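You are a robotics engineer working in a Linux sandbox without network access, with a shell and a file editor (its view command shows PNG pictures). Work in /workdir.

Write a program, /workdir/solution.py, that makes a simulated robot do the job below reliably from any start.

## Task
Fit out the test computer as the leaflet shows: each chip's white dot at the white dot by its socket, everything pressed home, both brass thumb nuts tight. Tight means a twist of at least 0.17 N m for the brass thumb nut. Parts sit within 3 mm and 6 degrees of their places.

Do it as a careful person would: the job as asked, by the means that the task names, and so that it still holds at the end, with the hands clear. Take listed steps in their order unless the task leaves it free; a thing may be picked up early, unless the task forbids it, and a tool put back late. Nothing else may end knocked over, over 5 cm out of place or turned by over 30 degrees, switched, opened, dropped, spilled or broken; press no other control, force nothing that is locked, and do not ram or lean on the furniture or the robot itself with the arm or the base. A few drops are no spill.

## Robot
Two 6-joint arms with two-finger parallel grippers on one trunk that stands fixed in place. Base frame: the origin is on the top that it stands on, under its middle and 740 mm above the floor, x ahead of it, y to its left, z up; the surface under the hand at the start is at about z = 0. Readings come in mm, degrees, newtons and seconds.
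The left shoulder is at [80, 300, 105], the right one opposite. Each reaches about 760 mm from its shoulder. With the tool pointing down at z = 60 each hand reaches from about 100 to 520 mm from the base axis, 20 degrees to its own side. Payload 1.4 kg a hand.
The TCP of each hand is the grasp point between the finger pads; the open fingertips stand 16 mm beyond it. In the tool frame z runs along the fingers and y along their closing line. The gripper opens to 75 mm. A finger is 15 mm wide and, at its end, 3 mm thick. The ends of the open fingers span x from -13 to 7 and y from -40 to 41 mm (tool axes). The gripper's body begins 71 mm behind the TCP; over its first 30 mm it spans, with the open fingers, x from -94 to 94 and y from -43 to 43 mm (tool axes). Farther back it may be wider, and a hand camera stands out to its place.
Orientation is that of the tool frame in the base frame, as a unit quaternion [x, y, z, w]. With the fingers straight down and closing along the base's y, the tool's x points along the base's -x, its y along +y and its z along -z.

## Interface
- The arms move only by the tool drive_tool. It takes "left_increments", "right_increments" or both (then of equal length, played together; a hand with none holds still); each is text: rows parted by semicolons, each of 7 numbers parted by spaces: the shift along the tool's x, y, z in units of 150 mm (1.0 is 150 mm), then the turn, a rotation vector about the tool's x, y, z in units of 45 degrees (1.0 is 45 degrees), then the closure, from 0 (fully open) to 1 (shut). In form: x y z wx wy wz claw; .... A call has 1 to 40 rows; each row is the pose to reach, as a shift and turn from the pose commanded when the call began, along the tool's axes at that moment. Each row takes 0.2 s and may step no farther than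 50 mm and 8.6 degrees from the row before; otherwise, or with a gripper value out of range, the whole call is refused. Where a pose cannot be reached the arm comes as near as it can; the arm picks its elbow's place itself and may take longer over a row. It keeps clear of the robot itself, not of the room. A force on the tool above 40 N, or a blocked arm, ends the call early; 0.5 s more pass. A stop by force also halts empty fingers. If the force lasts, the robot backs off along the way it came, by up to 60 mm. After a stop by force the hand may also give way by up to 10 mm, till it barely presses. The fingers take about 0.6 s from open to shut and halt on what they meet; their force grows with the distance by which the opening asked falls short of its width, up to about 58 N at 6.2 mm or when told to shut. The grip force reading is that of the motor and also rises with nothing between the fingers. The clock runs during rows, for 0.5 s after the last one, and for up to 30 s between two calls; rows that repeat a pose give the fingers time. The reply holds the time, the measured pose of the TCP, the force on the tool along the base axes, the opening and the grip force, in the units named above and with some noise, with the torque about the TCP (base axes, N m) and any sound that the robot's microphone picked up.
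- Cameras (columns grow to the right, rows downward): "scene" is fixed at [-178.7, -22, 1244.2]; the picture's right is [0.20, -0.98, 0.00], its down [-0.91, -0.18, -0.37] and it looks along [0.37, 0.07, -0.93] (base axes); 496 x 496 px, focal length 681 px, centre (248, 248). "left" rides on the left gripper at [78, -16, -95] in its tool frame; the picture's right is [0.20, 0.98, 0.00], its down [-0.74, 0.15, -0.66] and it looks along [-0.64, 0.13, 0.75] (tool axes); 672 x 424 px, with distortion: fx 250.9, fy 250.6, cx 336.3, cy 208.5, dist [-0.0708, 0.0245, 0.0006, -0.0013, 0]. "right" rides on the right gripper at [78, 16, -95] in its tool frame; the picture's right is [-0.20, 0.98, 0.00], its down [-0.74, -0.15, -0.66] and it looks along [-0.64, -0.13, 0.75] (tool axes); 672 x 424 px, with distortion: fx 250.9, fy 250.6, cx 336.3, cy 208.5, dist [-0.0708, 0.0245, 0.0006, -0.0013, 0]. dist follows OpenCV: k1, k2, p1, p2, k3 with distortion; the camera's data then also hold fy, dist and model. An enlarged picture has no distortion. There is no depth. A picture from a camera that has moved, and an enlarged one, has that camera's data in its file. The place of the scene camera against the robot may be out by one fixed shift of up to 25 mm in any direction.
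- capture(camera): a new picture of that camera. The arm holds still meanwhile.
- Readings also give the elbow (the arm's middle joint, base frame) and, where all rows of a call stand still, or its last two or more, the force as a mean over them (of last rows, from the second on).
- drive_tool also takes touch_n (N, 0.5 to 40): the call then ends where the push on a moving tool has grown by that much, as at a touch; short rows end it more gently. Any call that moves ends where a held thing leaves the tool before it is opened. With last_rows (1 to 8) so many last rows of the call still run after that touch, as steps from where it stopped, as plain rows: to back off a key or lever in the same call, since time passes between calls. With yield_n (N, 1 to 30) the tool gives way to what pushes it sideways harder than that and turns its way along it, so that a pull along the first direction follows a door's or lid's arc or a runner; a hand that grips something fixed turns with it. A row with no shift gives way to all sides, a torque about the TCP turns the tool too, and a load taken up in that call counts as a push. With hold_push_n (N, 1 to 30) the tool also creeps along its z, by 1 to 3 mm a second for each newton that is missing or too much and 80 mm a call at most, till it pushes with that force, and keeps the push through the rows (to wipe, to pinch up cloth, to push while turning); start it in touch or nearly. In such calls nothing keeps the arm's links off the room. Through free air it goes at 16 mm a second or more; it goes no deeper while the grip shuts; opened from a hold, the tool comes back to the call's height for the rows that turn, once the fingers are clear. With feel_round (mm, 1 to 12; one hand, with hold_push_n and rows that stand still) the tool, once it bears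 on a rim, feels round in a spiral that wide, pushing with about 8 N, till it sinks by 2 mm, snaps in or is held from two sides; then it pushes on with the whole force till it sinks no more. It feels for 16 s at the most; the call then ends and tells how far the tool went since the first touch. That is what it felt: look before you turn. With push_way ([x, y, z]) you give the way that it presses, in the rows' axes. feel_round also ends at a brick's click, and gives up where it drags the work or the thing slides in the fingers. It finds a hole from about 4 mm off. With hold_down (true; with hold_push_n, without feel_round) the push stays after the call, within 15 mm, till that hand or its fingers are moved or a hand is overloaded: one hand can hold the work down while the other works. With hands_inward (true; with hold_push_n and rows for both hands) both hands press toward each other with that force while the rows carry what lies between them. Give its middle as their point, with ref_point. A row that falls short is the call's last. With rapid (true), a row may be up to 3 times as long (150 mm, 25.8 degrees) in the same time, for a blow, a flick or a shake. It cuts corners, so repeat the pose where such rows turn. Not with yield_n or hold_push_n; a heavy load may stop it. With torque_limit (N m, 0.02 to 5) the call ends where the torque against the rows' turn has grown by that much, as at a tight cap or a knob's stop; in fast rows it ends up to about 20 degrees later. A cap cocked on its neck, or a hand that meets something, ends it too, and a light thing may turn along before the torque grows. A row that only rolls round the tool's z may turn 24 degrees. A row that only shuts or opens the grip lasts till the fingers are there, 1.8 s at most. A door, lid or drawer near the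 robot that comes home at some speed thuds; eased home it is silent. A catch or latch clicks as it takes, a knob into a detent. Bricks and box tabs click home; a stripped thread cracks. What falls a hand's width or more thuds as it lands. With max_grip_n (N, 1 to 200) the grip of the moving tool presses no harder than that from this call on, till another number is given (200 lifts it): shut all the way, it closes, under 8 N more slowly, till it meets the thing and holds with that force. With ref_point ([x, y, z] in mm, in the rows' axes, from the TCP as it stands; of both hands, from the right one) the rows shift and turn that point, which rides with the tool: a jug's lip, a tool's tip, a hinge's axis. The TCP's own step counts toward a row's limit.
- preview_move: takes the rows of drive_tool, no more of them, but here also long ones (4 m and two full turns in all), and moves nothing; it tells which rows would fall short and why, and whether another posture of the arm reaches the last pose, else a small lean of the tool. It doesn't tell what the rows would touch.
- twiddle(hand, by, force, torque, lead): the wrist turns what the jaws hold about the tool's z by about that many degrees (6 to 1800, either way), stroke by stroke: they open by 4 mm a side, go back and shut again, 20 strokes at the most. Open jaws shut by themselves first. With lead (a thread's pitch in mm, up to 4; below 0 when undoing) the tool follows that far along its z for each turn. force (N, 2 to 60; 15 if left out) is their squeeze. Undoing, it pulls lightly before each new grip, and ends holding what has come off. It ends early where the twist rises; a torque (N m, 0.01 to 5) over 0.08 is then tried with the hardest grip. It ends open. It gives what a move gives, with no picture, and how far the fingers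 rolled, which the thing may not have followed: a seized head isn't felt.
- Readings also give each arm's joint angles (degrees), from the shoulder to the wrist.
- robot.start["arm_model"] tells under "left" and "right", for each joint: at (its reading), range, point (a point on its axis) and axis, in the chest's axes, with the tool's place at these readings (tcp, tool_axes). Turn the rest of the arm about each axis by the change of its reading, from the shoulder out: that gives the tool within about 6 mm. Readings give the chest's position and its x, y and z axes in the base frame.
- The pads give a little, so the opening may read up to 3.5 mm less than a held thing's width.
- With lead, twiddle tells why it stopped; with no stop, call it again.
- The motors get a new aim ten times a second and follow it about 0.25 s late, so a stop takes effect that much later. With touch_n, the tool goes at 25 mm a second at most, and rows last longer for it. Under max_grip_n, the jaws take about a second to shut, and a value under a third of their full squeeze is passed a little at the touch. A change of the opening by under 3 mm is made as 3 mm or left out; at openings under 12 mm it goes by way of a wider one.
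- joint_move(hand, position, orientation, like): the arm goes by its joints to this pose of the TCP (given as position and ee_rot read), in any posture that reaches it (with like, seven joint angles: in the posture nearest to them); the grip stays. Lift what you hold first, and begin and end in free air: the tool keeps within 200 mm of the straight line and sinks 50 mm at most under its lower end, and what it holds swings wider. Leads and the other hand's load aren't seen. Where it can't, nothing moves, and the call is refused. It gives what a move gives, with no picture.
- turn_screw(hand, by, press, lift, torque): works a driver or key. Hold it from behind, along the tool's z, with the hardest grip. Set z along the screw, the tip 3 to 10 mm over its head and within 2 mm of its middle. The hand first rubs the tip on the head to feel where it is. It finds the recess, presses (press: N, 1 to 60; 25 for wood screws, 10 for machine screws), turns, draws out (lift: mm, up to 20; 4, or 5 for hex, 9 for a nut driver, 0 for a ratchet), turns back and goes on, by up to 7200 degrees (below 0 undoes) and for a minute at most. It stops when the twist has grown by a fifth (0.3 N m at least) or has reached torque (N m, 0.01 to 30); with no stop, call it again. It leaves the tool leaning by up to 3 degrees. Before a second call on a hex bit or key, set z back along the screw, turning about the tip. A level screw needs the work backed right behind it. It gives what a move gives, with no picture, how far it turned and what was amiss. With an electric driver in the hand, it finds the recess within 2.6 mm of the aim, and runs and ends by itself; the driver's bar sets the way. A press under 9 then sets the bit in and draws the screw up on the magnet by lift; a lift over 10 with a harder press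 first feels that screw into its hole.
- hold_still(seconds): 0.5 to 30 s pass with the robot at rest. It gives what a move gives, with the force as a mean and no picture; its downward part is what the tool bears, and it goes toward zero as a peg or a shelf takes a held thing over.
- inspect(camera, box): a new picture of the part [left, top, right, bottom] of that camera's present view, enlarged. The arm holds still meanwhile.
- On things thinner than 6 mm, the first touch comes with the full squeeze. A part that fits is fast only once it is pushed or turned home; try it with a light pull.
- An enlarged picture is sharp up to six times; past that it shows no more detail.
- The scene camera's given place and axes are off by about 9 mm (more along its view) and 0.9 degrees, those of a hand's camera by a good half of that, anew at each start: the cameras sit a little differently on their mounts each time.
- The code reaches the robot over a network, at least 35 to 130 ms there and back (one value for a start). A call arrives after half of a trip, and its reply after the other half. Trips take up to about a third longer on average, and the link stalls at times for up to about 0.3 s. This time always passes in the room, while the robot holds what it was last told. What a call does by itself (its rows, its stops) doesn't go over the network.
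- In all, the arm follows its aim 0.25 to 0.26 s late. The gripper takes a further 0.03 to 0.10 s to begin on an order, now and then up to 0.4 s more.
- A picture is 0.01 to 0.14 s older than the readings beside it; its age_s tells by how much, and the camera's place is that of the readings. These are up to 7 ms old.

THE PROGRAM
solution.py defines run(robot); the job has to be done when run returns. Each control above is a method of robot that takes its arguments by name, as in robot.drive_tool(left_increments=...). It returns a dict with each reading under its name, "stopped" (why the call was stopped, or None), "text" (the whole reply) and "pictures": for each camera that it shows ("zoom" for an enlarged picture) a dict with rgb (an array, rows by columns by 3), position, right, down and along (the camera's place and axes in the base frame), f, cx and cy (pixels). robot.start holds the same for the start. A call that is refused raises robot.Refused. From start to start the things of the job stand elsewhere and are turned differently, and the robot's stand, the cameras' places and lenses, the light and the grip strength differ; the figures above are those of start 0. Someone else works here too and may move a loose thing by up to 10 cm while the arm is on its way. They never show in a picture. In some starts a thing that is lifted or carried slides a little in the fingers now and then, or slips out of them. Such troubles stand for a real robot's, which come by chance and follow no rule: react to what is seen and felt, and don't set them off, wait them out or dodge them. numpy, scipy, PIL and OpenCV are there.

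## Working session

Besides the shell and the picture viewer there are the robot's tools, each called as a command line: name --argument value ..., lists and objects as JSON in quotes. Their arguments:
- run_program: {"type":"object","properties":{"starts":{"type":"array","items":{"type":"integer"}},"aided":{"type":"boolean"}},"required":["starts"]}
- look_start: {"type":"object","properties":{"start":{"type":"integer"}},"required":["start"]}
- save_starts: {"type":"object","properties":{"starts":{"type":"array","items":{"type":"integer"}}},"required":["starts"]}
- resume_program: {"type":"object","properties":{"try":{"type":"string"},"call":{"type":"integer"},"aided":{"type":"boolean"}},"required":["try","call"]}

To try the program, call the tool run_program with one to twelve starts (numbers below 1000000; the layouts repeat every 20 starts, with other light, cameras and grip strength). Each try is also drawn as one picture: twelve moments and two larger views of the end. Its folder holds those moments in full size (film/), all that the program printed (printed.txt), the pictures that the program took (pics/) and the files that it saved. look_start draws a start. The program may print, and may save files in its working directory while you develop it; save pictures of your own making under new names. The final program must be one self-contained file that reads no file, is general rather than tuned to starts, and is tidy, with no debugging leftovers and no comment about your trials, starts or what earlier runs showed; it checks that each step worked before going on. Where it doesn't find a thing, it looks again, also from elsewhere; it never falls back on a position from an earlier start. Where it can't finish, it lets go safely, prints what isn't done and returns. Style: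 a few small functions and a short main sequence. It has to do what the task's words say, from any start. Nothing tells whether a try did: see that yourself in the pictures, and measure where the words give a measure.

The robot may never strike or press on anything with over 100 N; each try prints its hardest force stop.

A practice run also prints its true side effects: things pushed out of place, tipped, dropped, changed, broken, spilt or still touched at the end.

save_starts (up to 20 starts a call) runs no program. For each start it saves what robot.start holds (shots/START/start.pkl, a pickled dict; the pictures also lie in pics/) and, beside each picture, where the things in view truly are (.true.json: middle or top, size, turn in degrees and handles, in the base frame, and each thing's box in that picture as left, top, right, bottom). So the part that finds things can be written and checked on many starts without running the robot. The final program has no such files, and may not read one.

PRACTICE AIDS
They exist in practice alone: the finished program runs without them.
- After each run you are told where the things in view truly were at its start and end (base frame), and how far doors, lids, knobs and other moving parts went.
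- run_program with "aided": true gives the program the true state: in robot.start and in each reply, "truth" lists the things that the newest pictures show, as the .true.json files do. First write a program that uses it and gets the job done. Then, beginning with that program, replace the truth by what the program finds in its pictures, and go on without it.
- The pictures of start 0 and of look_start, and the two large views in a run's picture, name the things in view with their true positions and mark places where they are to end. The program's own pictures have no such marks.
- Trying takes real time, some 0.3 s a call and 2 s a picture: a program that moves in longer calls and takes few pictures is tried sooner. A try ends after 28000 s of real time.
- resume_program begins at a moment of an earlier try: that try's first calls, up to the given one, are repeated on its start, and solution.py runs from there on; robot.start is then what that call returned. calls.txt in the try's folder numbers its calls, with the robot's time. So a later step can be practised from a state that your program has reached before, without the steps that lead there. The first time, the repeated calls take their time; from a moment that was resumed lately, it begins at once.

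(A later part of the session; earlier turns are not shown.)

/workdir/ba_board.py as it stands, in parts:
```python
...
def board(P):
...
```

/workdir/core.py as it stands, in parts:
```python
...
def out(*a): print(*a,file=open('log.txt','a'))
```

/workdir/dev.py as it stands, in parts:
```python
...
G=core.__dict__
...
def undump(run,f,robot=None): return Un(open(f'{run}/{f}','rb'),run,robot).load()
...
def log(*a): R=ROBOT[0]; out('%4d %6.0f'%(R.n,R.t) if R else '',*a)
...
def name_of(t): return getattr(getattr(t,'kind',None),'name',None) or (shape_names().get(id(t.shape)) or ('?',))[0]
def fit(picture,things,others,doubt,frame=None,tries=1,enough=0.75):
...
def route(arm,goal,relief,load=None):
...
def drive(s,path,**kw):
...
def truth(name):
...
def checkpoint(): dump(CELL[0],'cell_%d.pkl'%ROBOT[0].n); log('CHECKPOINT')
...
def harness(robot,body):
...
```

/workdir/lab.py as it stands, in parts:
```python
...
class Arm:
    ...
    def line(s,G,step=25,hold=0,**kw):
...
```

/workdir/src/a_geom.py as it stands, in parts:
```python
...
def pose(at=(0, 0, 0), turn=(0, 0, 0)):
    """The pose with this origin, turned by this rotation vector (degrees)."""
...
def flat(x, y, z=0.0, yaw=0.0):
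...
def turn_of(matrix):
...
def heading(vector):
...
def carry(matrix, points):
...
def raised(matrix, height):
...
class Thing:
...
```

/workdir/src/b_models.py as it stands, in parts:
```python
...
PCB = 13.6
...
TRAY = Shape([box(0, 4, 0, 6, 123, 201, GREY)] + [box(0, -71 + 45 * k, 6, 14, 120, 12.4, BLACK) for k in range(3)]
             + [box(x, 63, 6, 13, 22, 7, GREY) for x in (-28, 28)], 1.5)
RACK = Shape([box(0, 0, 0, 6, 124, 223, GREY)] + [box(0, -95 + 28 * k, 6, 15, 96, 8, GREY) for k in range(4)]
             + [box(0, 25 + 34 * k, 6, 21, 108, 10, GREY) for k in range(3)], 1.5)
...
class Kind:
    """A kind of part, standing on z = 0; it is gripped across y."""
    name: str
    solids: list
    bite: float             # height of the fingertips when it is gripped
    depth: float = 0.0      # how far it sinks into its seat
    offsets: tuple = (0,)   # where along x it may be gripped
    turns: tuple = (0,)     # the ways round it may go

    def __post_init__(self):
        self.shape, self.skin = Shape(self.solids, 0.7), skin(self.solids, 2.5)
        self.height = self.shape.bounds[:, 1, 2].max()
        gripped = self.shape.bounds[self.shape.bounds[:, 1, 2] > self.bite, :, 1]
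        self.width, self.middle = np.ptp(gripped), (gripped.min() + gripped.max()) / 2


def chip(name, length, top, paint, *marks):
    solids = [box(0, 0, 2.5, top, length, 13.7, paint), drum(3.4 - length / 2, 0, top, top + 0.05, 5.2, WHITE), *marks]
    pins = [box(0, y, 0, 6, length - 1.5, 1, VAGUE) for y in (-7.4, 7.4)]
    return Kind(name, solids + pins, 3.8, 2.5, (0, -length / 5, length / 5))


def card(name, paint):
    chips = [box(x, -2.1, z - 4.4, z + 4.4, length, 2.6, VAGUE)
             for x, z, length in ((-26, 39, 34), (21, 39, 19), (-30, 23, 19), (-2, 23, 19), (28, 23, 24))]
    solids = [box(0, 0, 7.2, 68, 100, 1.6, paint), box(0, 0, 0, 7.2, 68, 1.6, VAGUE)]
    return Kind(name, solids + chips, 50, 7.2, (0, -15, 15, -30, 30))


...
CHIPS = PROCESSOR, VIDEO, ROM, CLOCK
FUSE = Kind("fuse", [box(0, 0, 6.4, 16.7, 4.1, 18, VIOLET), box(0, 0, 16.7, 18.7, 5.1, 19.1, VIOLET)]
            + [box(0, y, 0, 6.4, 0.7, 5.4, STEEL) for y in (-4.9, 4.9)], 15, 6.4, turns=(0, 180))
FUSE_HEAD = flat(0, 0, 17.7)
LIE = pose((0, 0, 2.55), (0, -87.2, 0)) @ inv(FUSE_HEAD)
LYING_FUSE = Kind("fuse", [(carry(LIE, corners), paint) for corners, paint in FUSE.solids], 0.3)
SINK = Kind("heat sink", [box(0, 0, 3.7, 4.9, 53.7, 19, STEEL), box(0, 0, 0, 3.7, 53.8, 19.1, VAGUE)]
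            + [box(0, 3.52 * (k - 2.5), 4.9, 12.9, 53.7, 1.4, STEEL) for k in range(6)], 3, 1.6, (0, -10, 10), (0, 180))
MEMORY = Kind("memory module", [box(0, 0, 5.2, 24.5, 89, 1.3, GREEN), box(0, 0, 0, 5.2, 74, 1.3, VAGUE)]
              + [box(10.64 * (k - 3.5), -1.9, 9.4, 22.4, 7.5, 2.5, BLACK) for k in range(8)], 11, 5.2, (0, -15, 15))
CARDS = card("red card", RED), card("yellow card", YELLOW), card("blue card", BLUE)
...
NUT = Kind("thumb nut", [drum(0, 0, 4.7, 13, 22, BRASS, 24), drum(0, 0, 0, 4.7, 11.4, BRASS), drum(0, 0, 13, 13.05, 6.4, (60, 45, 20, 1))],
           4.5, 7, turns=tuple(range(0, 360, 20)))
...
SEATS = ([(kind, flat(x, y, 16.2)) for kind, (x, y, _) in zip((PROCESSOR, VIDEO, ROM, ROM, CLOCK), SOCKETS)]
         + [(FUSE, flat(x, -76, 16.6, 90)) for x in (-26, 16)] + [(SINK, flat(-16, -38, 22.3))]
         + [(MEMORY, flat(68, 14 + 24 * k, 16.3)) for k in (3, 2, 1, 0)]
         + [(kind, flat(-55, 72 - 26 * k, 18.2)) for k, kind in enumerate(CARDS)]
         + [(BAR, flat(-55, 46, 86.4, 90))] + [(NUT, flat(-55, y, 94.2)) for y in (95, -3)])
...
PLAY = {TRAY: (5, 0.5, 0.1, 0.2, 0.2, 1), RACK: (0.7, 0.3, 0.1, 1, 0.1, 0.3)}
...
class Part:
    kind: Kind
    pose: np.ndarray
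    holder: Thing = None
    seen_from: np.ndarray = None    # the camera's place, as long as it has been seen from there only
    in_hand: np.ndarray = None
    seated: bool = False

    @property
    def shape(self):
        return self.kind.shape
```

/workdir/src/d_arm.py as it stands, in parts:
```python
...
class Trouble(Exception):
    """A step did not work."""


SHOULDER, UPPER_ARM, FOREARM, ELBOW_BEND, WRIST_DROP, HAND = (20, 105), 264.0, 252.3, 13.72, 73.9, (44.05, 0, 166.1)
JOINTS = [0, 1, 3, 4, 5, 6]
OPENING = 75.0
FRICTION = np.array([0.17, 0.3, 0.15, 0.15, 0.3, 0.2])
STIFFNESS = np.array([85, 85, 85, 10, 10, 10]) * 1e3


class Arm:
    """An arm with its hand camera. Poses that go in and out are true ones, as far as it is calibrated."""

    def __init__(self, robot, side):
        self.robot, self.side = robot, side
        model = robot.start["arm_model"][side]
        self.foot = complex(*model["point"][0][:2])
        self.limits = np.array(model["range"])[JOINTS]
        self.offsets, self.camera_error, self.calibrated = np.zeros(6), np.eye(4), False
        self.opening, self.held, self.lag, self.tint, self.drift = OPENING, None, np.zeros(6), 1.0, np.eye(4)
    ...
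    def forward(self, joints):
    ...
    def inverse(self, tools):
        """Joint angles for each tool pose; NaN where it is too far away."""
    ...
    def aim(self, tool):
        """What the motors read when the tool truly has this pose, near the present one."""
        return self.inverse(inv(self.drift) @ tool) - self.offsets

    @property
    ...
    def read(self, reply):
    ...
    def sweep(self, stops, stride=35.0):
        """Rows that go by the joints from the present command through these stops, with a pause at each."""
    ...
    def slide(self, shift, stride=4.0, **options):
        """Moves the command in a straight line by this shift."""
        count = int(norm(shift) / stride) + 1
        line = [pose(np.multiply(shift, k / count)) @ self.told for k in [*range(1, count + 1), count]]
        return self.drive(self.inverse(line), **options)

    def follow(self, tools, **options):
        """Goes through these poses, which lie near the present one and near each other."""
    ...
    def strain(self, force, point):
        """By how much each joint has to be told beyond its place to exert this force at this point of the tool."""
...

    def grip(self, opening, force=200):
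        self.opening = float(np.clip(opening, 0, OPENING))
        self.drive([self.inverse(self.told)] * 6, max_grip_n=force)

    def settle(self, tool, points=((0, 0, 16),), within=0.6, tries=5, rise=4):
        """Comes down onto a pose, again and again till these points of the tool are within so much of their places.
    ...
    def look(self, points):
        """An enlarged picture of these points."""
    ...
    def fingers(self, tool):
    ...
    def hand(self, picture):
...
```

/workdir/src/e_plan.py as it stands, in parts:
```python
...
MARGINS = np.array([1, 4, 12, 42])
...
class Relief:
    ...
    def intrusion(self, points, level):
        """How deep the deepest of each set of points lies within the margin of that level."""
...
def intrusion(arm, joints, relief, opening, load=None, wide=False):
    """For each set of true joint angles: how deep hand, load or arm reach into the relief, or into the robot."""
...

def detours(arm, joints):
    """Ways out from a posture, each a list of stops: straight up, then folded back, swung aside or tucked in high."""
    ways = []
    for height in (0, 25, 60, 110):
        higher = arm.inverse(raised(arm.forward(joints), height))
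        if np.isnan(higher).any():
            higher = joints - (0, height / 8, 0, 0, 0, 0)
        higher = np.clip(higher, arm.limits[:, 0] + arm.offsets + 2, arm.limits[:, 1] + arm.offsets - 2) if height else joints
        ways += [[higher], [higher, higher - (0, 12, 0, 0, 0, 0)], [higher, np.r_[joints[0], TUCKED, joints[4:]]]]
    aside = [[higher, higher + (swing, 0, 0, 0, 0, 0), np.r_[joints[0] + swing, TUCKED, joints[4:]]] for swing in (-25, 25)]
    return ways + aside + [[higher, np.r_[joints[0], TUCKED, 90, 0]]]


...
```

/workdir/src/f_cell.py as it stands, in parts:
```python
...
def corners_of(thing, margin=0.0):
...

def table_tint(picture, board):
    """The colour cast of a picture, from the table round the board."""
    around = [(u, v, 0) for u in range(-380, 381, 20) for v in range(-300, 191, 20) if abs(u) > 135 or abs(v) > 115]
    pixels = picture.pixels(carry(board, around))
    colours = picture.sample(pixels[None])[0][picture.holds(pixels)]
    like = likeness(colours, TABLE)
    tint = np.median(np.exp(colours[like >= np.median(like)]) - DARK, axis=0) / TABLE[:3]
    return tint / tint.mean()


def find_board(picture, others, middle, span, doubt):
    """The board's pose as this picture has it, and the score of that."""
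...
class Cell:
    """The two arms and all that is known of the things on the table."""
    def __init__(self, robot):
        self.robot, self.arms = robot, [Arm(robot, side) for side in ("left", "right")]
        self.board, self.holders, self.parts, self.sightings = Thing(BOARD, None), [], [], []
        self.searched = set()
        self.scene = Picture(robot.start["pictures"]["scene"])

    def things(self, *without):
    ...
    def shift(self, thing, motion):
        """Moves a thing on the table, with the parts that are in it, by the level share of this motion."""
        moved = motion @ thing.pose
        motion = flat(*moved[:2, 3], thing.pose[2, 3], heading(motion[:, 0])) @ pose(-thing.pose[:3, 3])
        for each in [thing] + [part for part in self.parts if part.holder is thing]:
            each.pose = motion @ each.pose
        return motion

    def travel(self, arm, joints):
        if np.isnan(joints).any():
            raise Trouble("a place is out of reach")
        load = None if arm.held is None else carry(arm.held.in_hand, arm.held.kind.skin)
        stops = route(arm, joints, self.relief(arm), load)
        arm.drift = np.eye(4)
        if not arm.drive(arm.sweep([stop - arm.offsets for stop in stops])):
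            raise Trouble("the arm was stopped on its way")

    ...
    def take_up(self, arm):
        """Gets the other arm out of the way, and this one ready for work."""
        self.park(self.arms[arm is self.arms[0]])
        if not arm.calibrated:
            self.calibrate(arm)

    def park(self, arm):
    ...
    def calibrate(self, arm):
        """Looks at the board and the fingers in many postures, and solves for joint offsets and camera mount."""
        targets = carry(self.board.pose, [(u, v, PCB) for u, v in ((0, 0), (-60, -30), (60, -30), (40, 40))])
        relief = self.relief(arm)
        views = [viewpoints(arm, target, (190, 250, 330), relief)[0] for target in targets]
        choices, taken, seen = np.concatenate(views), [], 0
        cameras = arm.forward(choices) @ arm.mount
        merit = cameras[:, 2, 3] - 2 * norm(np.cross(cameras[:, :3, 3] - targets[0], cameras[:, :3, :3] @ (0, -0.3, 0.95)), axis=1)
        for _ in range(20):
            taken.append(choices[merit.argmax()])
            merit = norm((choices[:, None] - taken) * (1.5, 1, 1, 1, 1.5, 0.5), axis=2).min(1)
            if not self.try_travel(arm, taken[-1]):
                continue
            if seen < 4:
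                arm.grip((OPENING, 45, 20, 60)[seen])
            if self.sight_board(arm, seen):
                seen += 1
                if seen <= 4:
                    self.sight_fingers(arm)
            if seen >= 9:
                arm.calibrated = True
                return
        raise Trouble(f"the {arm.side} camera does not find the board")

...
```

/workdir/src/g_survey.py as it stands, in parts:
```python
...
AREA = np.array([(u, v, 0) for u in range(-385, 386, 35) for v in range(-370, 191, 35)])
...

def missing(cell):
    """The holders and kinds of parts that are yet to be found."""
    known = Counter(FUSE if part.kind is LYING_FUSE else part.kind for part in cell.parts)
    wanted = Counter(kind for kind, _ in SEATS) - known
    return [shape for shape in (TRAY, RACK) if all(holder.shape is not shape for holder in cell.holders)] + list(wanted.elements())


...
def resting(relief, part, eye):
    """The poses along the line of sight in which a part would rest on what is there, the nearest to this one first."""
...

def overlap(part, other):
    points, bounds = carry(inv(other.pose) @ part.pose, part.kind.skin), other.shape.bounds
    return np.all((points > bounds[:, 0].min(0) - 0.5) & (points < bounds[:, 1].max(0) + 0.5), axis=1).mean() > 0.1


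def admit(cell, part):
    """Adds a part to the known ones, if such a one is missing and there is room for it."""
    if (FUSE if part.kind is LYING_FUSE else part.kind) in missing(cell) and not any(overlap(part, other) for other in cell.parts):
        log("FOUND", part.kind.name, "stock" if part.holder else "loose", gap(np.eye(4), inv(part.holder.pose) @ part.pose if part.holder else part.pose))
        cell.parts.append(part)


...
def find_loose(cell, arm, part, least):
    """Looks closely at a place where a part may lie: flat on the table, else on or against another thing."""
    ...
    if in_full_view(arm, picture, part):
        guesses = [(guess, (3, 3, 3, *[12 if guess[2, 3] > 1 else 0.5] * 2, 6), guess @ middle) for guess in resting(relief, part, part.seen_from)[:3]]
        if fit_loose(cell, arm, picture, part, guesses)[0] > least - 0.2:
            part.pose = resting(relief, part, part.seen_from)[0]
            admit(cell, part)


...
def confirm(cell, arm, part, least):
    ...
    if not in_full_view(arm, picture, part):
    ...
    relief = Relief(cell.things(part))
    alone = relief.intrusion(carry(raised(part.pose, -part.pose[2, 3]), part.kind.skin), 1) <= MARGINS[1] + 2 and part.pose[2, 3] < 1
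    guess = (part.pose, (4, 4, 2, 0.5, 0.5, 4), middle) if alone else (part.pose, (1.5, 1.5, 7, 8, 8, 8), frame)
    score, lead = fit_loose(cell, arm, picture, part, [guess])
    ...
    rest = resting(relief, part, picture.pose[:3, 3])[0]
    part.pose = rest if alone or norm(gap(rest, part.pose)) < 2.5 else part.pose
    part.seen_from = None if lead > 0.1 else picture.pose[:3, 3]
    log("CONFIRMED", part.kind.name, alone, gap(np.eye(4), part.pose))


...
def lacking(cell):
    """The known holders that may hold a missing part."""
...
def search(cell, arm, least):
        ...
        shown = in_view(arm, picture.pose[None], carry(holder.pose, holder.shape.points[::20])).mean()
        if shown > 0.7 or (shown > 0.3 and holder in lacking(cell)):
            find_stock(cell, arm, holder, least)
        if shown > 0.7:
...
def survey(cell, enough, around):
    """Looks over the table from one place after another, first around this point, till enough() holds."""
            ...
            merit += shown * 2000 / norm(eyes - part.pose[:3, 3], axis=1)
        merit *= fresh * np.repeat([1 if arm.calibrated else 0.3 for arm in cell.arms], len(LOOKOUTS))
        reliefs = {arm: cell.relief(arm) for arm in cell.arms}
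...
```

View /workdir/v/a.png

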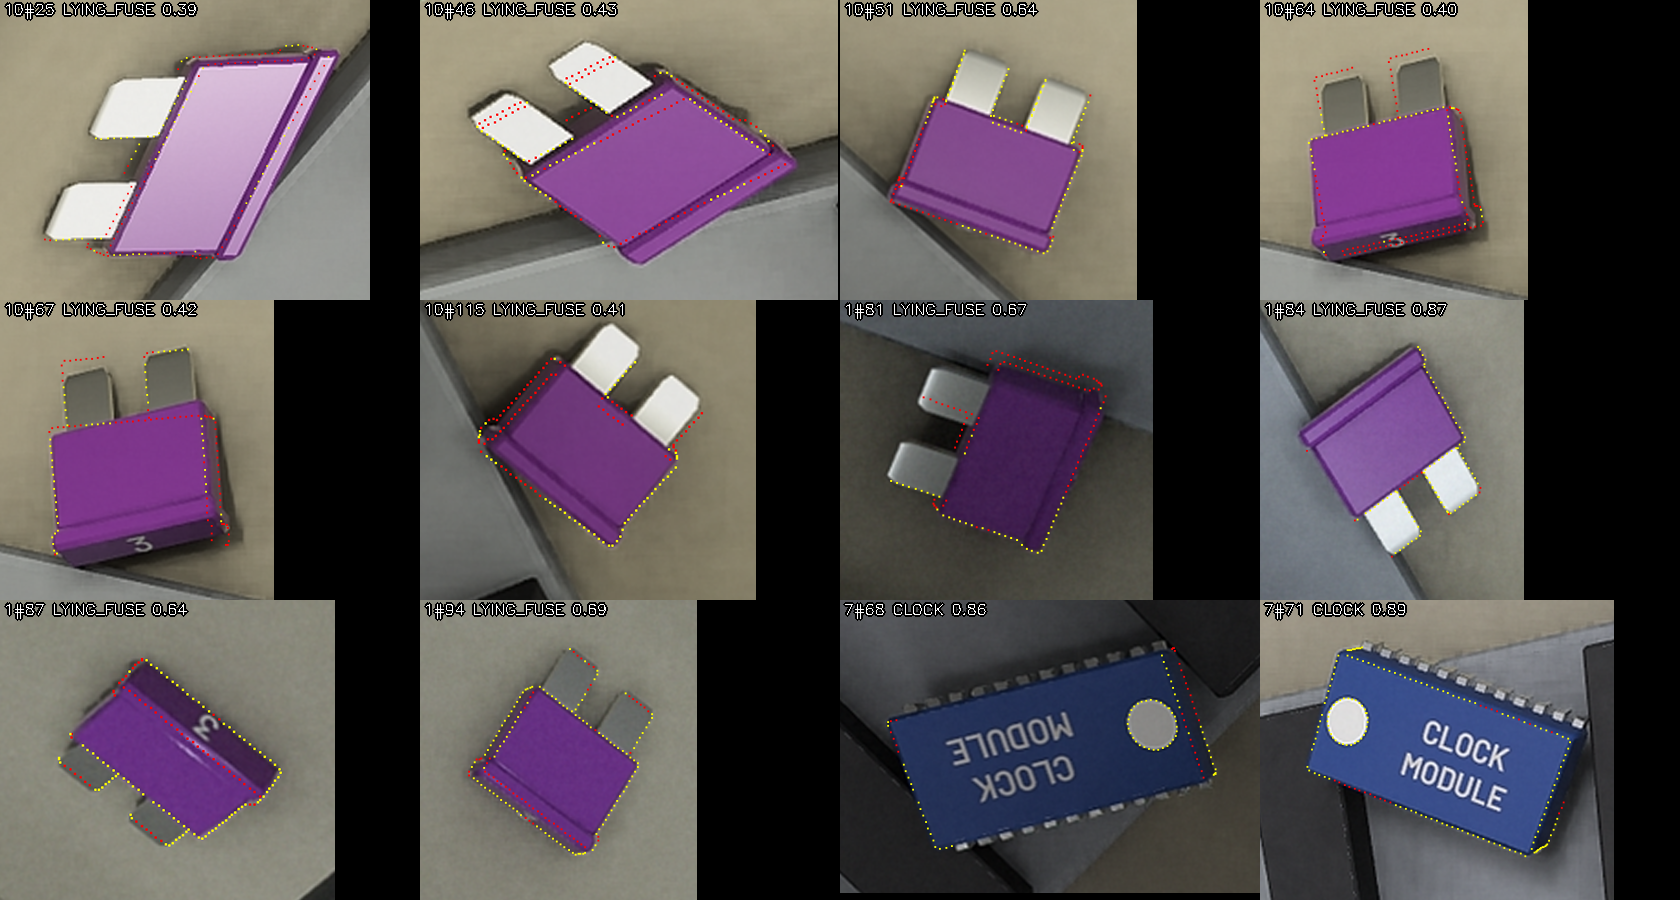

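```bash
cd /workdir; mkdir -p old; cp -r src old/src_040; python - <<'EOF'
import re
def sub(f,a,b,n=1):
    s=open(f).read(); assert s.count(a)>=1,(f,a); open(f,'w').write(s.replace(a,b) if n==0 else s.replace(a,b,n))
# models
f='src/b_models.py'
sub(f,'''    turns: tuple = (0,)     # the ways round it may go
''','''    turns: tuple = (0,)     # the ways round it may go
    push: float = 0.0       # the force that takes it home
''')
sub(f,"3.8, 2.5, (0, -length / 5, length / 5))","3.8, 2.5, (0, -length / 5, length / 5), push=18)")
sub(f,"50, 7.2, (0, -15, 15, -30, 30))","50, 7.2, (0, -15, 15, -30, 30), push=26)")
sub(f,"15, 6.4, turns=(0, 180))","15, 6.4, turns=(0, 180), push=20)")
sub(f,"3, 1.6, (0, -10, 10), (0, 180))","3, 1.6, (0, -10, 10), (0, 180), 18)")
sub(f,"11, 5.2, (0, -15, 15))","11, 5.2, (0, -15, 15), push=22)")
sub(f,"flat(x, -76, 16.6, 90)","flat(x, -76, 16.3, 90)")
sub(f,'''    holder: Thing = None
''','''    holder: Thing = None            # tray or rack, or the board once it is seated
''')
sub(f,'''    seated: bool = False
''','')
# arm
f='src/d_arm.py'
sub(f,'''        """What the motors read when the tool truly has this pose, near the present one."""
        return self.inverse(inv(self.drift) @ tool) - self.offsets
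''','''        """What the motors read when the tool truly has this pose, near the present one."""
        return reachable(self.inverse(inv(self.drift) @ tool)) - self.offsets
''')
sub(f,'''class Arm:
''','''def reachable(joints):
    if np.isnan(joints).any():
        raise Trouble("a place is out of reach")
    return joints


class Arm:
''')
sub(f,"return self.drive(self.inverse(line), **options)","return self.drive(reachable(self.inverse(line)), **options)")
sub(f,'''    def grip(self, opening, force=200):''','''    def press(self, force, point):
        """Pushes straight down at this point of the tool, and eases off again."""
        rest = self.inverse(self.told)
        self.drive(self.sweep([rest + self.strain((0, 0, -force), point)], 4))
        self.drive(self.sweep([rest], 10))

    def grip(self, opening, force=200):''')
# plan
f='src/e_plan.py'
sub(f,'''def detours(arm, joints):
    """Ways out from a posture, each a list of stops: straight up, then folded back, swung aside or tucked in high."""
    ways = []
    for height in (0, 25, 60, 110):
        higher = arm.inverse(raised(arm.forward(joints), height))
        if np.isnan(higher).any():
            higher = joints - (0, height / 8, 0, 0, 0, 0)
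        higher = np.clip(higher, arm.limits[:, 0] + arm.offsets + 2, arm.limits[:, 1] + arm.offsets - 2) if height else joints
''','''def above(arm, joints, height):
    """The posture that lifts the tool by this height, as nearly as the joints allow."""
    higher = arm.inverse(raised(arm.forward(joints), height))
    if np.isnan(higher).any():
        higher = joints - (0, height / 8, 0, 0, 0, 0)
    return np.clip(higher, arm.limits[:, 0] + arm.offsets + 2, arm.limits[:, 1] + arm.offsets - 2)


def detours(arm, joints):
    """Ways out from a posture, each a list of stops: straight up, then folded back, swung aside or tucked in high."""
    ways = []
    for higher in [joints] + [above(arm, joints, height) for height in (25, 60, 110)]:
''')
# cell
f='src/f_cell.py'
sub(f,'''        for each in [thing] + [part for part in self.parts if part.holder is thing]:
            each.pose = motion @ each.pose
        return motion
''','''        for part in self.contents(thing):
            part.pose, part.seen_from = motion @ part.pose, None if part.seen_from is None else carry(motion, part.seen_from)
        thing.pose = motion @ thing.pose
        return motion

    def contents(self, thing):
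        """The parts that stand in a thing, or lie on or against it."""
        return [part for part in self.parts if part.holder is thing or (
            part.holder is None and part is not thing and part.in_hand is None and within(part, thing, 4).any())]
''')
sub(f,'''def table_tint(''','''def within(part, thing, margin):
    """Which points of the part lie in the box round the thing, widened by this margin."""
    points, bounds = carry(inv(thing.pose) @ part.pose, part.kind.skin), thing.shape.bounds
    return np.all((points > bounds[:, 0].min(0) - margin) & (points < bounds[:, 1].max(0) + margin), axis=1)


def table_tint(''')
sub(f,'''        if np.isnan(joints).any():
            raise Trouble("a place is out of reach")
        load =''','''        load =''')
sub(f,"route(arm, joints, self.relief(arm), load)","route(arm, reachable(joints), self.relief(arm), load)")
sub(f,'''        """Gets the other arm out of the way, and this one ready for work."""
        self.park(self.arms[arm is self.arms[0]])
        if not arm.calibrated:
            self.calibrate(arm)
''','''        """Gets the other arm out of this one's way."""
        self.park(self.arms[arm is self.arms[0]])
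        self.active = arm
''')
sub(f,"        self.searched = set()\n","        self.searched, self.active = set(), self.arms[0]\n")
sub(f,'''        targets = carry(self.board.pose, [(u''','''        self.take_up(arm)
        targets = carry(self.board.pose, [(u''')
# survey
f='src/g_survey.py'
sub(f,'''def overlap(part, other):
    points, bounds = carry(inv(other.pose) @ part.pose, part.kind.skin), other.shape.bounds
    return np.all((points > bounds[:, 0].min(0) - 0.5) & (points < bounds[:, 1].max(0) + 0.5), axis=1).mean() > 0.1


''','''def alone(relief, part):
    """Whether a part lies on the table, with nothing beside it that it could lean on."""
    return part.pose[2, 3] < 1 and relief.intrusion(carry(raised(part.pose, -part.pose[2, 3]), part.kind.skin), 1) <= MARGINS[1] + 2


''')
sub(f,'''    if (FUSE if part.kind is LYING_FUSE else part.kind) in missing(cell) and not any(overlap(part, other) for other in cell.parts):''',
'''    if fitted_as(part) in missing(cell) and all(within(part, other, (0.5, 0.5, -1)).mean() < 0.1 for other in cell.parts):''')
sub(f,'''    known = Counter(FUSE if part.kind is LYING_FUSE else part.kind for part in cell.parts)
    wanted = Counter(kind for kind, _ in SEATS) - known
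''','''    wanted = Counter(kind for kind, _ in SEATS) - Counter(map(fitted_as, cell.parts))
''')
sub(f,'''def missing(cell):''','''def fitted_as(part):
    return FUSE if part.kind is LYING_FUSE else part.kind


def missing(cell):''')
sub(f,'''        guesses = [(guess, (3, 3, 3, *[12 if guess[2, 3] > 1 else 0.5] * 2, 6), guess @ middle) for guess in resting(relief, part, part.seen_from)[:3]]
''','''        guesses = [(guess, (3, 3, 3, *[0.5 if alone(relief, Part(part.kind, guess)) else 12] * 2, 6), guess @ middle)
                   for guess in resting(relief, part, part.seen_from)[:3]]
''')
sub(f,'''    alone = relief.intrusion(carry(raised(part.pose, -part.pose[2, 3]), part.kind.skin), 1) <= MARGINS[1] + 2 and part.pose[2, 3] < 1
    guess = (part.pose, (4, 4, 2, 0.5, 0.5, 4), middle) if alone else''','''    level = alone(relief, part)
    guess = (part.pose, (4, 4, 2, 0.5, 0.5, 4), middle) if level else''')
sub(f,"rest if alone or norm","rest if level or norm")
sub(f,"part.kind.name, alone, gap","part.kind.name, level, gap")
sub(f,"        if shown > 0.7 or (shown > 0.3 and holder in lacking(cell)):\n","        if shown > 0.3:\n")
sub(f,"[1 if arm.calibrated else 0.3 for arm in cell.arms]","[1 if arm is cell.active else 0.5 for arm in cell.arms]")
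EOF
cat > src/h_handle.py <<'EOF'


# ---------------------------------------------------------------- picking and carrying

def grips(kind):
    """Tool poses, in the part's frame, that take it across from above; and a cost for each."""
    tools, costs = [], []
    bites = kind.bite, (kind.bite + kind.height) / 2
    for turn, tilt, offset, bite in itertools.product((0, 180), (0, -10, 10, -20, 20, -30, 30, -38, -46), kind.offsets, bites):
        tool = flat(0, 0, 0, turn) @ pose(turn=(0, 180 + tilt, 0))
        pad, tips = carry(tool, (1 - 6 * np.clip(tilt / 25, -1, 1), 0, 16)), carry(tool, [(7, 0, 16), (-5, 0, 16)])
        tools.append(flat(offset - pad[0], kind.middle, bite - tips[:, 2].min()) @ tool)
        costs.append(abs(tilt) / 10 + abs(offset) / 8 + 6 * (bite > kind.bite))
    return np.array(tools), np.array(costs)


def lean(in_fuse):
    """The angle from a fuse's axis to the tool's, about their closing line."""
    return np.degrees(np.arctan2(in_fuse[..., 0, 2], -in_fuse[..., 2, 2]))


def upright(in_fuse):
    """The tool's pose in a fuse's frame once the fuse has been swung in line with it."""
    return FUSE_HEAD @ pose(turn=(0, lean(in_fuse), 0)) @ inv(FUSE_HEAD) @ in_fuse


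def hurdle(arm, tools, relief, opening):
    """For each row of tool poses: a cost for nearing joint limits; infinite where one of them can't be taken."""
    joints = arm.inverse(tools)
    slack = arm.slack(joints).min(1)
    cost = np.where(slack > 2, 8 / np.maximum(slack, 2), np.inf)
    for column in joints.transpose(1, 0, 2):
        rows = np.flatnonzero(np.isfinite(cost))
        if len(rows):
            cost[rows[intrusion(arm, column[rows], relief, opening) > 0.5]] = np.inf
    return cost


@dataclass
class Move:
    """A part's pose, as turned to suit the grip, and the pose to which that arm can carry it."""
    cost: float
    arm: Arm
    part: Part
    start: np.ndarray
    grip: np.ndarray
    goal: np.ndarray


def plan(arm, relief, part, goal, kind=None):
    """The best way for this arm to carry a part to a goal: a seat for that kind, else a place on the table."""
    takes, costs = grips(part.kind)
    puts, way = takes, [flat(0, 0, height) for height in (0, 12, 24)]
    starts = [part.pose @ flat(0, 0, 0, turn) for turn in part.kind.turns]
    taking = np.array([hurdle(arm, np.array(way) @ start @ takes[:, None], relief, part.kind.width + 10) for start in starts])
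    if kind:
        way = [flat(0, 0, height) for height in (max(kind.depth - 2, 0), kind.depth + 3, kind.depth + 14)]
        way += [flat(0, 0, kind.depth, -turn) for turn in (50, 100) if kind is NUT]
    if kind is FUSE and part.kind is LYING_FUSE:
        leans = abs(lean(inv(LIE) @ takes))
        puts, costs = np.array([upright(inv(LIE) @ take) for take in takes]), np.where((leans < 60) & (costs < 6), leans / 20, np.inf)
    goals = [goal @ flat(0, 0, 0, turn) for turn in (kind or part.kind).turns]
    putting = np.array([hurdle(arm, end @ np.array(way) @ puts[:, None], relief, part.kind.width + 6) for end in goals])
    total = costs + taking.min(0) + putting.min(0)
    best = total.argmin()
    return Move(total[best], arm, part, starts[taking[:, best].argmin()], takes[best], goals[putting[:, best].argmin()])


def cheapest(moves):
    return min(moves, key=lambda move: move.cost)


def free_places(cell, *arms):
    """Places on the table with room round them, those that suit these arms best first."""
    points, relief = carry(cell.board.pose, AREA), cell.relief(arms[0])
    points = points[(relief.intrusion(points[:, None], 3) < MARGINS[3] + 1) & (points[:, 0] > 100)]
    stretch = np.max([abs(abs(points[:, 0] + 1j * points[:, 1] - arm.foot) - 340) for arm in arms], 0)
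    return points[np.argsort(stretch)]


def choose(cell, kind, seat):
    """The move that brings a part of this kind to its seat, else to a place from which it can get there."""
    parts = [part for part in cell.parts if fitted_as(part) is kind and part.holder is not cell.board]
    reliefs = {(arm, part): cell.relief(arm, part) for arm in cell.arms for part in parts}
    direct = cheapest(plan(arm, relief, part, seat, kind) for (arm, part), relief in reliefs.items())
    if np.isfinite(direct.cost):
        return direct, True
    for ((first, part), relief), second in itertools.product(reliefs.items(), cell.arms):
        for place in free_places(cell, first, second)[:5] if kind not in (MEMORY, *CARDS) else []:
            options = []
            for yaw in range(0, 360, 30) if kind is not NUT else (0,):
                there = plan(first, relief, part, flat(*place, yaw))
                if np.isfinite(there.cost):
                    there.cost += plan(second, reliefs[second, part], Part(part.kind, there.goal), seat, kind).cost
                options.append(there)
            if np.isfinite(cheapest(options).cost):
                return cheapest(options), False
    raise Trouble(f"the {kind.name} can't be taken where it lies")


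def sight(cell, arm, anchor, points, doubt=(2, 2, 2, 0.6, 0.6, 0.6)):
    """Looks at these points and learns from the anchor, a thing that stands still, where the tool truly is."""
    if arm.held:
        arm.held.pose = arm.tool @ arm.held.in_hand
        points = [*points, *corners_of(arm.held, 4)]
    picture = arm.look(points)
    body = [anchor] + [part for part in cell.parts if part.holder is anchor is cell.board]
    found = fit(picture, body, arm.hand(picture) + cell.things(*body), doubt, flat(*np.mean(points, 0)), 8)
    if found.score < 0.45:
        raise Lost(anchor)
    arm.drift, picture.pose = inv(found.motion) @ arm.drift, inv(found.motion) @ picture.pose
    return picture


def see_part(cell, arm, part, doubt):
    if part.holder is None:
        return sight(cell, arm, part, corners_of(part, 2.5 * doubt), (doubt, doubt, 2, 0.6, 0.6, doubt))
    picture = sight(cell, arm, part.holder, corners_of(part, 15 + 15 * doubt), (doubt, doubt, 2, 0.6, 0.6, doubt / 2))
    play = PLAY[RACK] if part.holder.shape is RACK else (doubt, *PLAY[TRAY][1:])
    found = fit(picture, [part], arm.hand(picture) + cell.things(part), play, tries=6)
    if found.score < 0.35:
        raise Lost(part)
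    part.pose = found.motion @ part.pose


def between_pads(kind, in_hand):
    """The pose in the hand once the pads have centred and squared the part."""
    side = np.sign(in_hand[1, 1])
    squared = np.eye(4)
    squared[:3, :3] = Rotation.align_vectors([(0, side, 0)], [in_hand[:3, 1]])[0].as_matrix() @ in_hand[:3, :3]
    centre = (0, kind.middle, kind.bite)
    squared[:3, 3] = carry(in_hand, centre) * (1, 0, 1) - carry(squared, centre)
    return squared


def see_held(cell, arm, picture):
    """The pose of the held part by this picture, allowing for a slide in the fingers."""
    part = arm.held
    part.pose = arm.tool @ part.in_hand
    others, pads = arm.hand(picture) + cell.things(part), arm.tool @ flat(0, 0, 12)
    firm = fit(picture, [part], others, (0.3, 0.7, 0.3, 1, 0.3, 1), pads, 4)
    slid = fit(picture, [part], others, (2, 0.7, 2.5, 1, 5, 1), pads, 10, 0.9)
    if slid.score > firm.score + 0.1:
        log("SLID", firm.score, slid.score)
        part.in_hand, firm = inv(arm.tool) @ slid.motion @ part.pose, slid
    part.pose = firm.motion @ part.pose


def pick(cell, move):
    arm, part, grip = move.arm, move.part, move.grip
    part.pose = move.start
    cell.take_up(arm)
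    arm.grip(part.kind.width + 14)
    cell.travel(arm, above(arm, arm.inverse(part.pose @ grip), 60))
    see_part(cell, arm, part, 5)
    if part.holder:
        arm.drift = cell.shift(part.holder, inv(arm.drift)) @ arm.drift
    arm.settle(raised(part.pose @ grip, 12), tries=1)
    see_part(cell, arm, part, 1)
    arm.settle(raised(part.pose @ grip, 5), within=0.8)
    arm.slide((0, 0, -5), 2)
    see_part(cell, arm, part, 1)
    arm.grip(0, 50)
    log("gripped", gap(between_pads(part.kind, inv(arm.tool) @ part.pose), inv(grip)), arm.width)
    if not 0.25 * part.kind.width < arm.width < part.kind.width + 3:
        raise Lost(part)
    arm.held, part.holder, part.in_hand = part, None, between_pads(part.kind, inv(arm.tool) @ part.pose)
    arm.slide((0, 0, 24))


def let_go(arm):
    part, arm.held = arm.held, None
    part.pose, part.in_hand = arm.tool @ part.in_hand, None
    arm.grip(part.kind.width + 12)


def put_down(cell, arm, place):
    part = arm.held
    cell.travel(arm, arm.inverse(raised(place, 14) @ inv(part.in_hand)))
    arm.settle(raised(place, 7) @ inv(part.in_hand), tries=1)
    arm.slide((0, 0, -12), 2)
    let_go(arm)
    part.pose = place
    arm.slide((0, 0, 25))
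EOF
cat > src/i_seat.py <<'EOF'


# ---------------------------------------------------------------- seating

NUDGES = (0, 0), (0, 0), (0, 0.7), (0, -0.7), (0.9, 0), (-0.9, 0)


def see_board(cell, arm, seat):
    points = carry(seat, list(itertools.product((-40, 40), (-30, 30), (0, PCB - seat[2, 3]))))
    return sight(cell, arm, cell.board, points)


def stand_up(cell, arm, seat):
    """Swings a fuse that was picked up lying into line with the fingers, with its blades against the holder's side."""
    part, length = arm.held, FUSE_HEAD[2, 3]
    angle = np.radians(lean(inv(part.in_hand)))
    side, reach = np.sign(angle), length * abs(np.sin(angle))
    wall, hold = seat @ flat(side * 4.35, 0, 0.8), upright(inv(part.in_hand))

    def head_at(away, leaning):
        """The tool's pose with the fuse's head that far from the wall, and as high as if it leaned by so much."""
        return wall @ flat(side * away, 0, np.sqrt(length ** 2 - leaning ** 2) - length) @ hold

    cell.travel(arm, arm.inverse(raised(head_at(reach + 4, reach), 16)))
    see_held(cell, arm, see_board(cell, arm, seat))
    hold = upright(inv(part.pose) @ arm.tool)
    arm.settle(raised(head_at(reach + 4, reach), 9), within=1)
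    arm.follow([head_at(reach + 4, reach)])
    arm.grip(0, 3)
    for push in range(6, 48, 3):
        away = side * (inv(wall) @ arm.tool @ inv(hold))[0, 3]
        if away < 3:
            break
        arm.follow([head_at(reach - push, min(away + 3, reach))])
    arm.follow([head_at(away - 4, min(abs(away) + 3, reach))])
    arm.grip(0, 50)
    log("swung", push, away, truth("fuse"), arm.force)
    part.in_hand = inv(hold)
    picture = see_board(cell, arm, seat)
    others, touch = arm.hand(picture) + cell.things(part), wall @ flat(0, 0, 2.5)
    guesses = [touch @ pose(turn=(0, side * to, 0)) @ flat(0, 0, -3) for to in (0, -15, 15, 30)]
    fits = [(fit(picture, [Thing(FUSE.shape, guess)], others, (0.15, 1, 2.5, 1, 7, 1), touch, 8, 0.8), guess) for guess in guesses]
    found, guess = max(fits, key=lambda pair: pair[0].score)
    part.in_hand = inv(arm.tool) @ found.motion @ guess
    log("stood", lean(inv(part.in_hand)), gap(inv(hold), part.in_hand))
    arm.slide(seat[:3, :3] @ (side * 7, 0, 14))


def line_up(cell, arm, seat, hover):
    part, goal = arm.held, raised(seat, hover)
    for attempt in range(7):
        see_held(cell, arm, see_board(cell, arm, seat))
        feet = corners_of(part)[::2]
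        miss = carry(goal @ inv(part.pose), feet) - feet
        log("miss", gap(part.pose, goal), "in hand", gap(arm.tool @ part.in_hand, part.pose))
        if norm(miss * (1, 1, 0.4), axis=1).max() < 0.7 + 0.02 * attempt ** 2:
            return
        arm.settle(goal @ inv(part.pose) @ arm.tool, carry(inv(arm.tool), feet), 0.55)
    raise Trouble(f"the {part.kind.name} can't be lined up")


def proud(part, seat):
    """How far the higher end of a part stands out of its seat."""
    ends = part.shape.bounds[0, :, :1] * (1, 0, 0)
    return carry(inv(seat) @ part.pose, ends)[:, 2].max()


def insert(cell, arm, seat):
    """Lets the held part down into its seat and pushes it in; where it lands on the rim, it tries a little beside."""
    part, kind = arm.held, arm.held.kind
    cell.travel(arm, arm.inverse(raised(seat, kind.depth + 14) @ inv(part.in_hand)))
    for nudge in NUDGES:
        line_up(cell, arm, seat @ flat(*nudge), kind.depth + 4)
        arm.slide((0, 0, -kind.depth - 6), 2)
        if kind is NUT:
            return
        for force in (kind.push, kind.push + 7) if kind.push else (3,):
            arm.press(force, part.in_hand[:3, 3])
            see_held(cell, arm, see_board(cell, arm, seat))
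            log("pushed", force, proud(part, seat), gap(seat, part.pose), arm.force)
            if proud(part, seat) < (0.7 if kind.depth > 3 else 1.8):
                return
        if proud(part, seat) < 1.8:
            return
        arm.slide((0, 0, kind.depth + 8))
    raise Trouble(f"the {kind.name} does not go in")


def press_top(arm, part, seat, force):
    """Presses on the middle of a part with the shut fingertips."""
    tool = inv(seat) @ arm.tool
    tips, top = carry(tool, [(7, 0, 16), (-5, 0, 16)]), np.array([0, 0, part.kind.height + 5])
    tool[:3, 3] += top - (tips[tips[:, 2].argmin()] if np.ptp(tips[:, 2]) > 1 else tips.mean(0))
    arm.grip(0, 30)
    arm.settle(seat @ tool, tries=2)
    arm.slide((0, 0, -9), 2)
    arm.press(force, carry(inv(tool), top))
    arm.slide((0, 0, 30))


def see_seated(cell, arm, part, seat, doubt=(0.4, 0.4, 2, 1, 1, 0.4)):
    """Looks at a part that has been let go at its seat, and tells how far it stands out."""
    part.pose = seat
    picture = see_board(cell, arm, seat)
    found = fit(picture, [part], arm.hand(picture) + cell.things(part), doubt, tries=6)
    part.pose = found.motion @ seat
    log("seen at seat", found.score, proud(part, seat), gap(seat, part.pose))
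    if found.score < 0.4:
        raise Lost(part)
    return proud(part, seat)


def press_home(cell, arm, seat):
    part = arm.held
    let_go(arm)
    arm.slide((0, 0, 25))
    height = see_seated(cell, arm, part, seat)
    for force in (29, 33) if part.kind in (*CHIPS, SINK) else ():
        press_top(arm, part, seat, force)
        height = see_seated(cell, arm, part, seat)
        if height < 0.6:
            break
    if height > 1:
        raise Trouble(f"the {part.kind.name} is not home")


def screw_on(cell, arm, seat):
    """Runs the nut, which stands on its stud, down with light strokes, and tightens it with the full grip."""
    nut, grip, yaws = arm.held, inv(arm.held.in_hand), np.arange(-202.5, 203, 7.5)

    def tools(angles, height):
        return np.array([seat @ flat(0, 0, height, yaw) @ grip for yaw in angles])

    free = np.isfinite(hurdle(arm, np.stack([tools(yaws, 0), tools(yaws, 8)], 1), cell.relief(arm), NUT.width + 11))
    stroke = yaws[(yaws > yaws[~free & (yaws < 0)].max(initial=-999)) & (yaws < yaws[~free & (yaws > 0)].min(initial=999))]
    log("stroke", stroke[0], stroke[-1])
    arm.follow(tools(stroke[stroke <= 0][::-1], -1))
    let_go(arm)
    height = NUT.depth - 1
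    for _ in range(int(4000 / np.ptp(stroke))):
        arm.follow(tools(stroke, height))
        height = max(see_seated(cell, arm, nut, raised(seat, height), (0.3, 0.3, 1, 0.3, 0.3, 0.1)) + height, 0)
        arm.settle(tools(stroke[-1:], height)[0], tries=2)
        if height > 0.7:
            arm.grip(0, 15)
            arm.follow(tools(stroke[::-1], height - 4))
            log("ran", height, arm.width, arm.reply[arm.side + "_wrist_torque"], truth("nut"))
        else:
            arm.grip(0)
            for first in range(len(stroke) - 1, 2, -3):
                done = not arm.follow(tools(stroke[first::-1][:4], -6), torque_limit=0.25)
                log("tighten", stroke[first], done, arm.width, arm.reply[arm.side + "_wrist_torque"], gap(tools(stroke[first - 3:][:1], 0)[0], arm.tool), truth("nut"))
                if done or abs(arm.reply[arm.side + "_wrist_torque"][2]) > 0.33:
                    arm.follow([arm.tool])
                    arm.grip(NUT.width + 12)
                    arm.slide((0, 0, 25))
                    return
        arm.grip(NUT.width + 11)
    raise Trouble("the thumb nut does not get tight")
EOF
cat > src/j_main.py <<'EOF'


# ---------------------------------------------------------------- the job

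def set_up(cell):
    _, cell.board.pose = find_board(cell.scene, [], (300, 100), 450, (10, 10, 0.3, 0.1, 0.1, 4))
    for arm in cell.arms:
        cell.calibrate(arm)
    survey(cell, lambda: not missing(cell), cell.board.pose[:3, 3])


def fetch(cell, kind, place):
    """Gets a part of this kind into the hand that can seat it. Tells the seat, as turned to suit the grip."""
    for _ in range(3):
        move, direct = choose(cell, kind, cell.board.pose @ place)
        log("MOVE", kind.name, move.arm.side, direct, move.cost, gap(np.eye(4), move.start), "tilt", turn_of(flat(0, 0, 0, 90 - heading(move.grip[:, 1])) @ move.grip @ pose(turn=(0, 180, 0)))[1], move.grip[:3, 3])
        pick(cell, move)
        if direct:
            return move.goal
        put_down(cell, move.arm, move.goal)
    raise Trouble(f"the {kind.name} can't be brought to its seat")


def fit_part(cell, kind, place):
    seat = fetch(cell, kind, place)
    arm, part = cell.active, cell.active.held
    if part.kind is LYING_FUSE:
        part.kind, part.in_hand = FUSE, part.in_hand @ LIE
        stand_up(cell, arm, seat)
    insert(cell, arm, seat)
    (screw_on if kind is NUT else press_home)(cell, arm, seat)
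    part.holder = cell.board


def recover(cell, trouble, kind):
    """Frees the hand, and looks again for whatever is no longer where it was."""
    arm = cell.active
    around = arm.tool[:3, 3]
    if arm.held and arm.width < 0.25 * arm.held.kind.width:
        cell.parts.remove(arm.held)
        arm.held = None
    if arm.held:
        raise trouble
    arm.grip(max(arm.width, 12) + 10)
    arm.slide((0, 0, 25))
    if isinstance(trouble, Lost):
        gone = trouble.args[0]
        if gone is cell.board:
            raise trouble
        cell.parts = [part for part in cell.parts if gone not in (part, part.holder)]
        cell.holders = [holder for holder in cell.holders if holder is not gone]
    survey(cell, lambda: not missing(cell), around)


def do_step(cell, kind, place):
    for attempt in range(4):
        try:
            return fit_part(cell, kind, place)
        except Trouble as trouble:
            log("TROUBLE", repr(trouble)[:80])
            recover(cell, trouble, kind)
    raise Trouble(f"the {kind.name} is not fitted")
EOF
python - <<'EOF'
def sub(f,a,b,n=1):
    s=open(f).read(); assert s.count(a)>=1,(f,a); open(f,'w').write(s.replace(a,b,n))
sub('/workdir/src/d_arm.py','''    """A step did not work."""
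''','''    """A step did not work."""


class Lost(Trouble):
    """A thing is not where it was thought to be."""

    def __init__(self, thing):
        super().__init__(f"the {thing.kind.name if isinstance(thing, Part) else 'board, tray or rack'} is not where it was")
        self.thing = thing
''')
sub('/workdir/src/j_main.py','gone = trouble.args[0]','gone = trouble.thing')
EOF
cat > solution.py <<'EOF'
import sys; sys.path.insert(0,'/workdir')
from dev import *
def body(robot):
    cell=Cell(robot); set_up(cell); checkpoint()
    print('missing',[getattr(k,'name',None) or name_of(Thing(k,None)) for k in missing(cell)])
def run(robot): harness(robot,body)
EOF
python -c "import dev"; grep -n "turned 180\|\[0,0\]>0" -r runs/03*/solution.py | head
```

```text
runs/035_start6/solution.py:7:    if (seat@hold)[0,0]>0: seat=seat@flat(0,0,0,180)
runs/036_start6/solution.py:13:    if (seat@upright(inv(part.in_hand)))[0,0]>0: seat=seat@flat(0,0,0,180)
```

```bash
cd /workdir; cat > feas.py <<'EOF'
from dev import *
import sys
G['log']=lambda *a:None
def tilt(move): return turn_of(flat(0,0,0,90-heading(move.grip[:,1]))@move.grip@pose(turn=(0,180,0)))[1]
for run in sorted(sum([glob.glob(f'runs/{a}') for a in sys.argv[1:]],[])):
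    f=sorted(glob.glob(run+'/cell_*.pkl'),key=lambda f:int(f.split('_')[-1][:-4]))
    cell=undump(run,os.path.basename(f[1 if '040' in run else 0])); o=[]; t=time.time()
    for kind,place in SEATS:
        seat=cell.board.pose@place; s=kind.name[:3]+':'
        try:
            for k in range(3):
                move,direct=choose(cell,kind,seat); s+=f"{move.arm.side[0]}{move.cost:.0f}/{tilt(move):.0f}"
                if direct: break
                s+='>'; move.part.pose=move.goal; move.part.holder=None
            p=move.part; p.kind=kind; p.pose=move.goal; p.holder=cell.board
        except (Trouble,ValueError) as e: s+='FAIL'
        o.append(s)
    print(run[5:],' '.join(o),'%.0fs'%(time.time()-t),flush=True)
EOF
python feas.py '040_start[0178]' > f1.txt 2>&1 & python feas.py '040_start1?' > f2.txt 2>&1; wait; cat f1.txt f2.txt
```

```text
040_start0 pro:l3/-30 vid:l1/-0 ROM:l1/-0 ROM:l1/-0 clo:l2/-10>l1/-0 fus:l4/30 fus:FAIL hea:l1/-0 mem:r1/-0 mem:r1/-0 mem:r1/-0 mem:r1/-0 red:r4/-30 yel:r3/-20 blu:r3/-20 cla:l2/-10 thu:l4/-30 thu:r4/-30 15s
040_start1 pro:l1/-0 vid:l1/-0 ROM:l1/-0 ROM:l1/-0 clo:l1/-0 fus:FAIL fus:l3/-38 hea:l13/-30 mem:l1/-0 mem:l1/-0 mem:l1/-0 mem:l1/-0 red:l1/-0 yel:l1/-0 blu:l1/-0 cla:l1/-0 thu:l1/-0 thu:l1/-0 17s
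040_start7 pro:l3/-30 vid:l1/-0 ROM:l1/-0 ROM:l1/-0 clo:l6/20 fus:r3/-38 fus:FAIL hea:l1/-0 mem:r1/-0 mem:r1/-0 mem:r1/-0 mem:r1/-0 red:r4/-30 yel:r3/-20 blu:r3/-20 cla:l3/-10 thu:l4/-30 thu:r3/-20 11s
040_start8 pro:l1/-0 vid:l1/-0 ROM:l1/-0 ROM:l3/10 clo:l7/-0 fus:l6/10>l4/30 fus:FAIL hea:l1/-0 mem:l1/-0 mem:l1/-0 mem:l1/-0 mem:l1/-0 red:l2/-10 yel:l3/-20 blu:l3/-10 cla:l2/-10 thu:l2/-10 thu:l2/-0 20s
040_start10 pro:l1/-0 vid:l1/-0 ROM:l2/-0 ROM:l1/-0 clo:l1/-0 fus:l8/-38>l4/30 fus:FAIL hea:FAIL mem:l1/-0 mem:l1/-0 mem:l1/-0 mem:l1/-0 red:l1/-0 yel:l1/-0 blu:l1/-0 cla:l2/-0 thu:l2/-10 thu:l1/-0 25s
040_start12 pro:l3/-30 vid:l1/-0 ROM:l1/-0 ROM:l1/-0 clo:l1/-0 fus:l5/-10>l3/30 fus:FAIL hea:l4/-30>l1/-0 mem:r1/-0 mem:r1/-0 mem:r1/-0 mem:r1/-0 red:r4/-30 yel:r4/-20 blu:r3/-20 cla:l2/-10 thu:l5/-38 thu:r4/-38 17s
040_start14 pro:l1/-0 vid:l1/-0 ROM:l1/-0 ROM:l1/-0 clo:l7/-0 fus:l7/-30>l3/30 fus:l5/10>l3/-38 hea:l3/-10 mem:l1/-0 mem:l1/-0 mem:l1/-0 mem:l1/-0 red:l1/-0 yel:l1/-0 blu:l1/-0 cla:l3/-0 thu:l2/-0 thu:l1/-0 15s
040_start16 pro:l3/-30 vid:l1/-0 ROM:l1/-0 ROM:l2/-0 clo:l1/-0 fus:l7/20>r4/-46 fus:FAIL hea:l2/-20 mem:r2/-10 mem:r1/-0 mem:r1/-0 mem:r1/-0 red:r4/-30 yel:r4/-30 blu:r3/-20 cla:l3/-20 thu:l4/-30 thu:r4/-30 11s
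```

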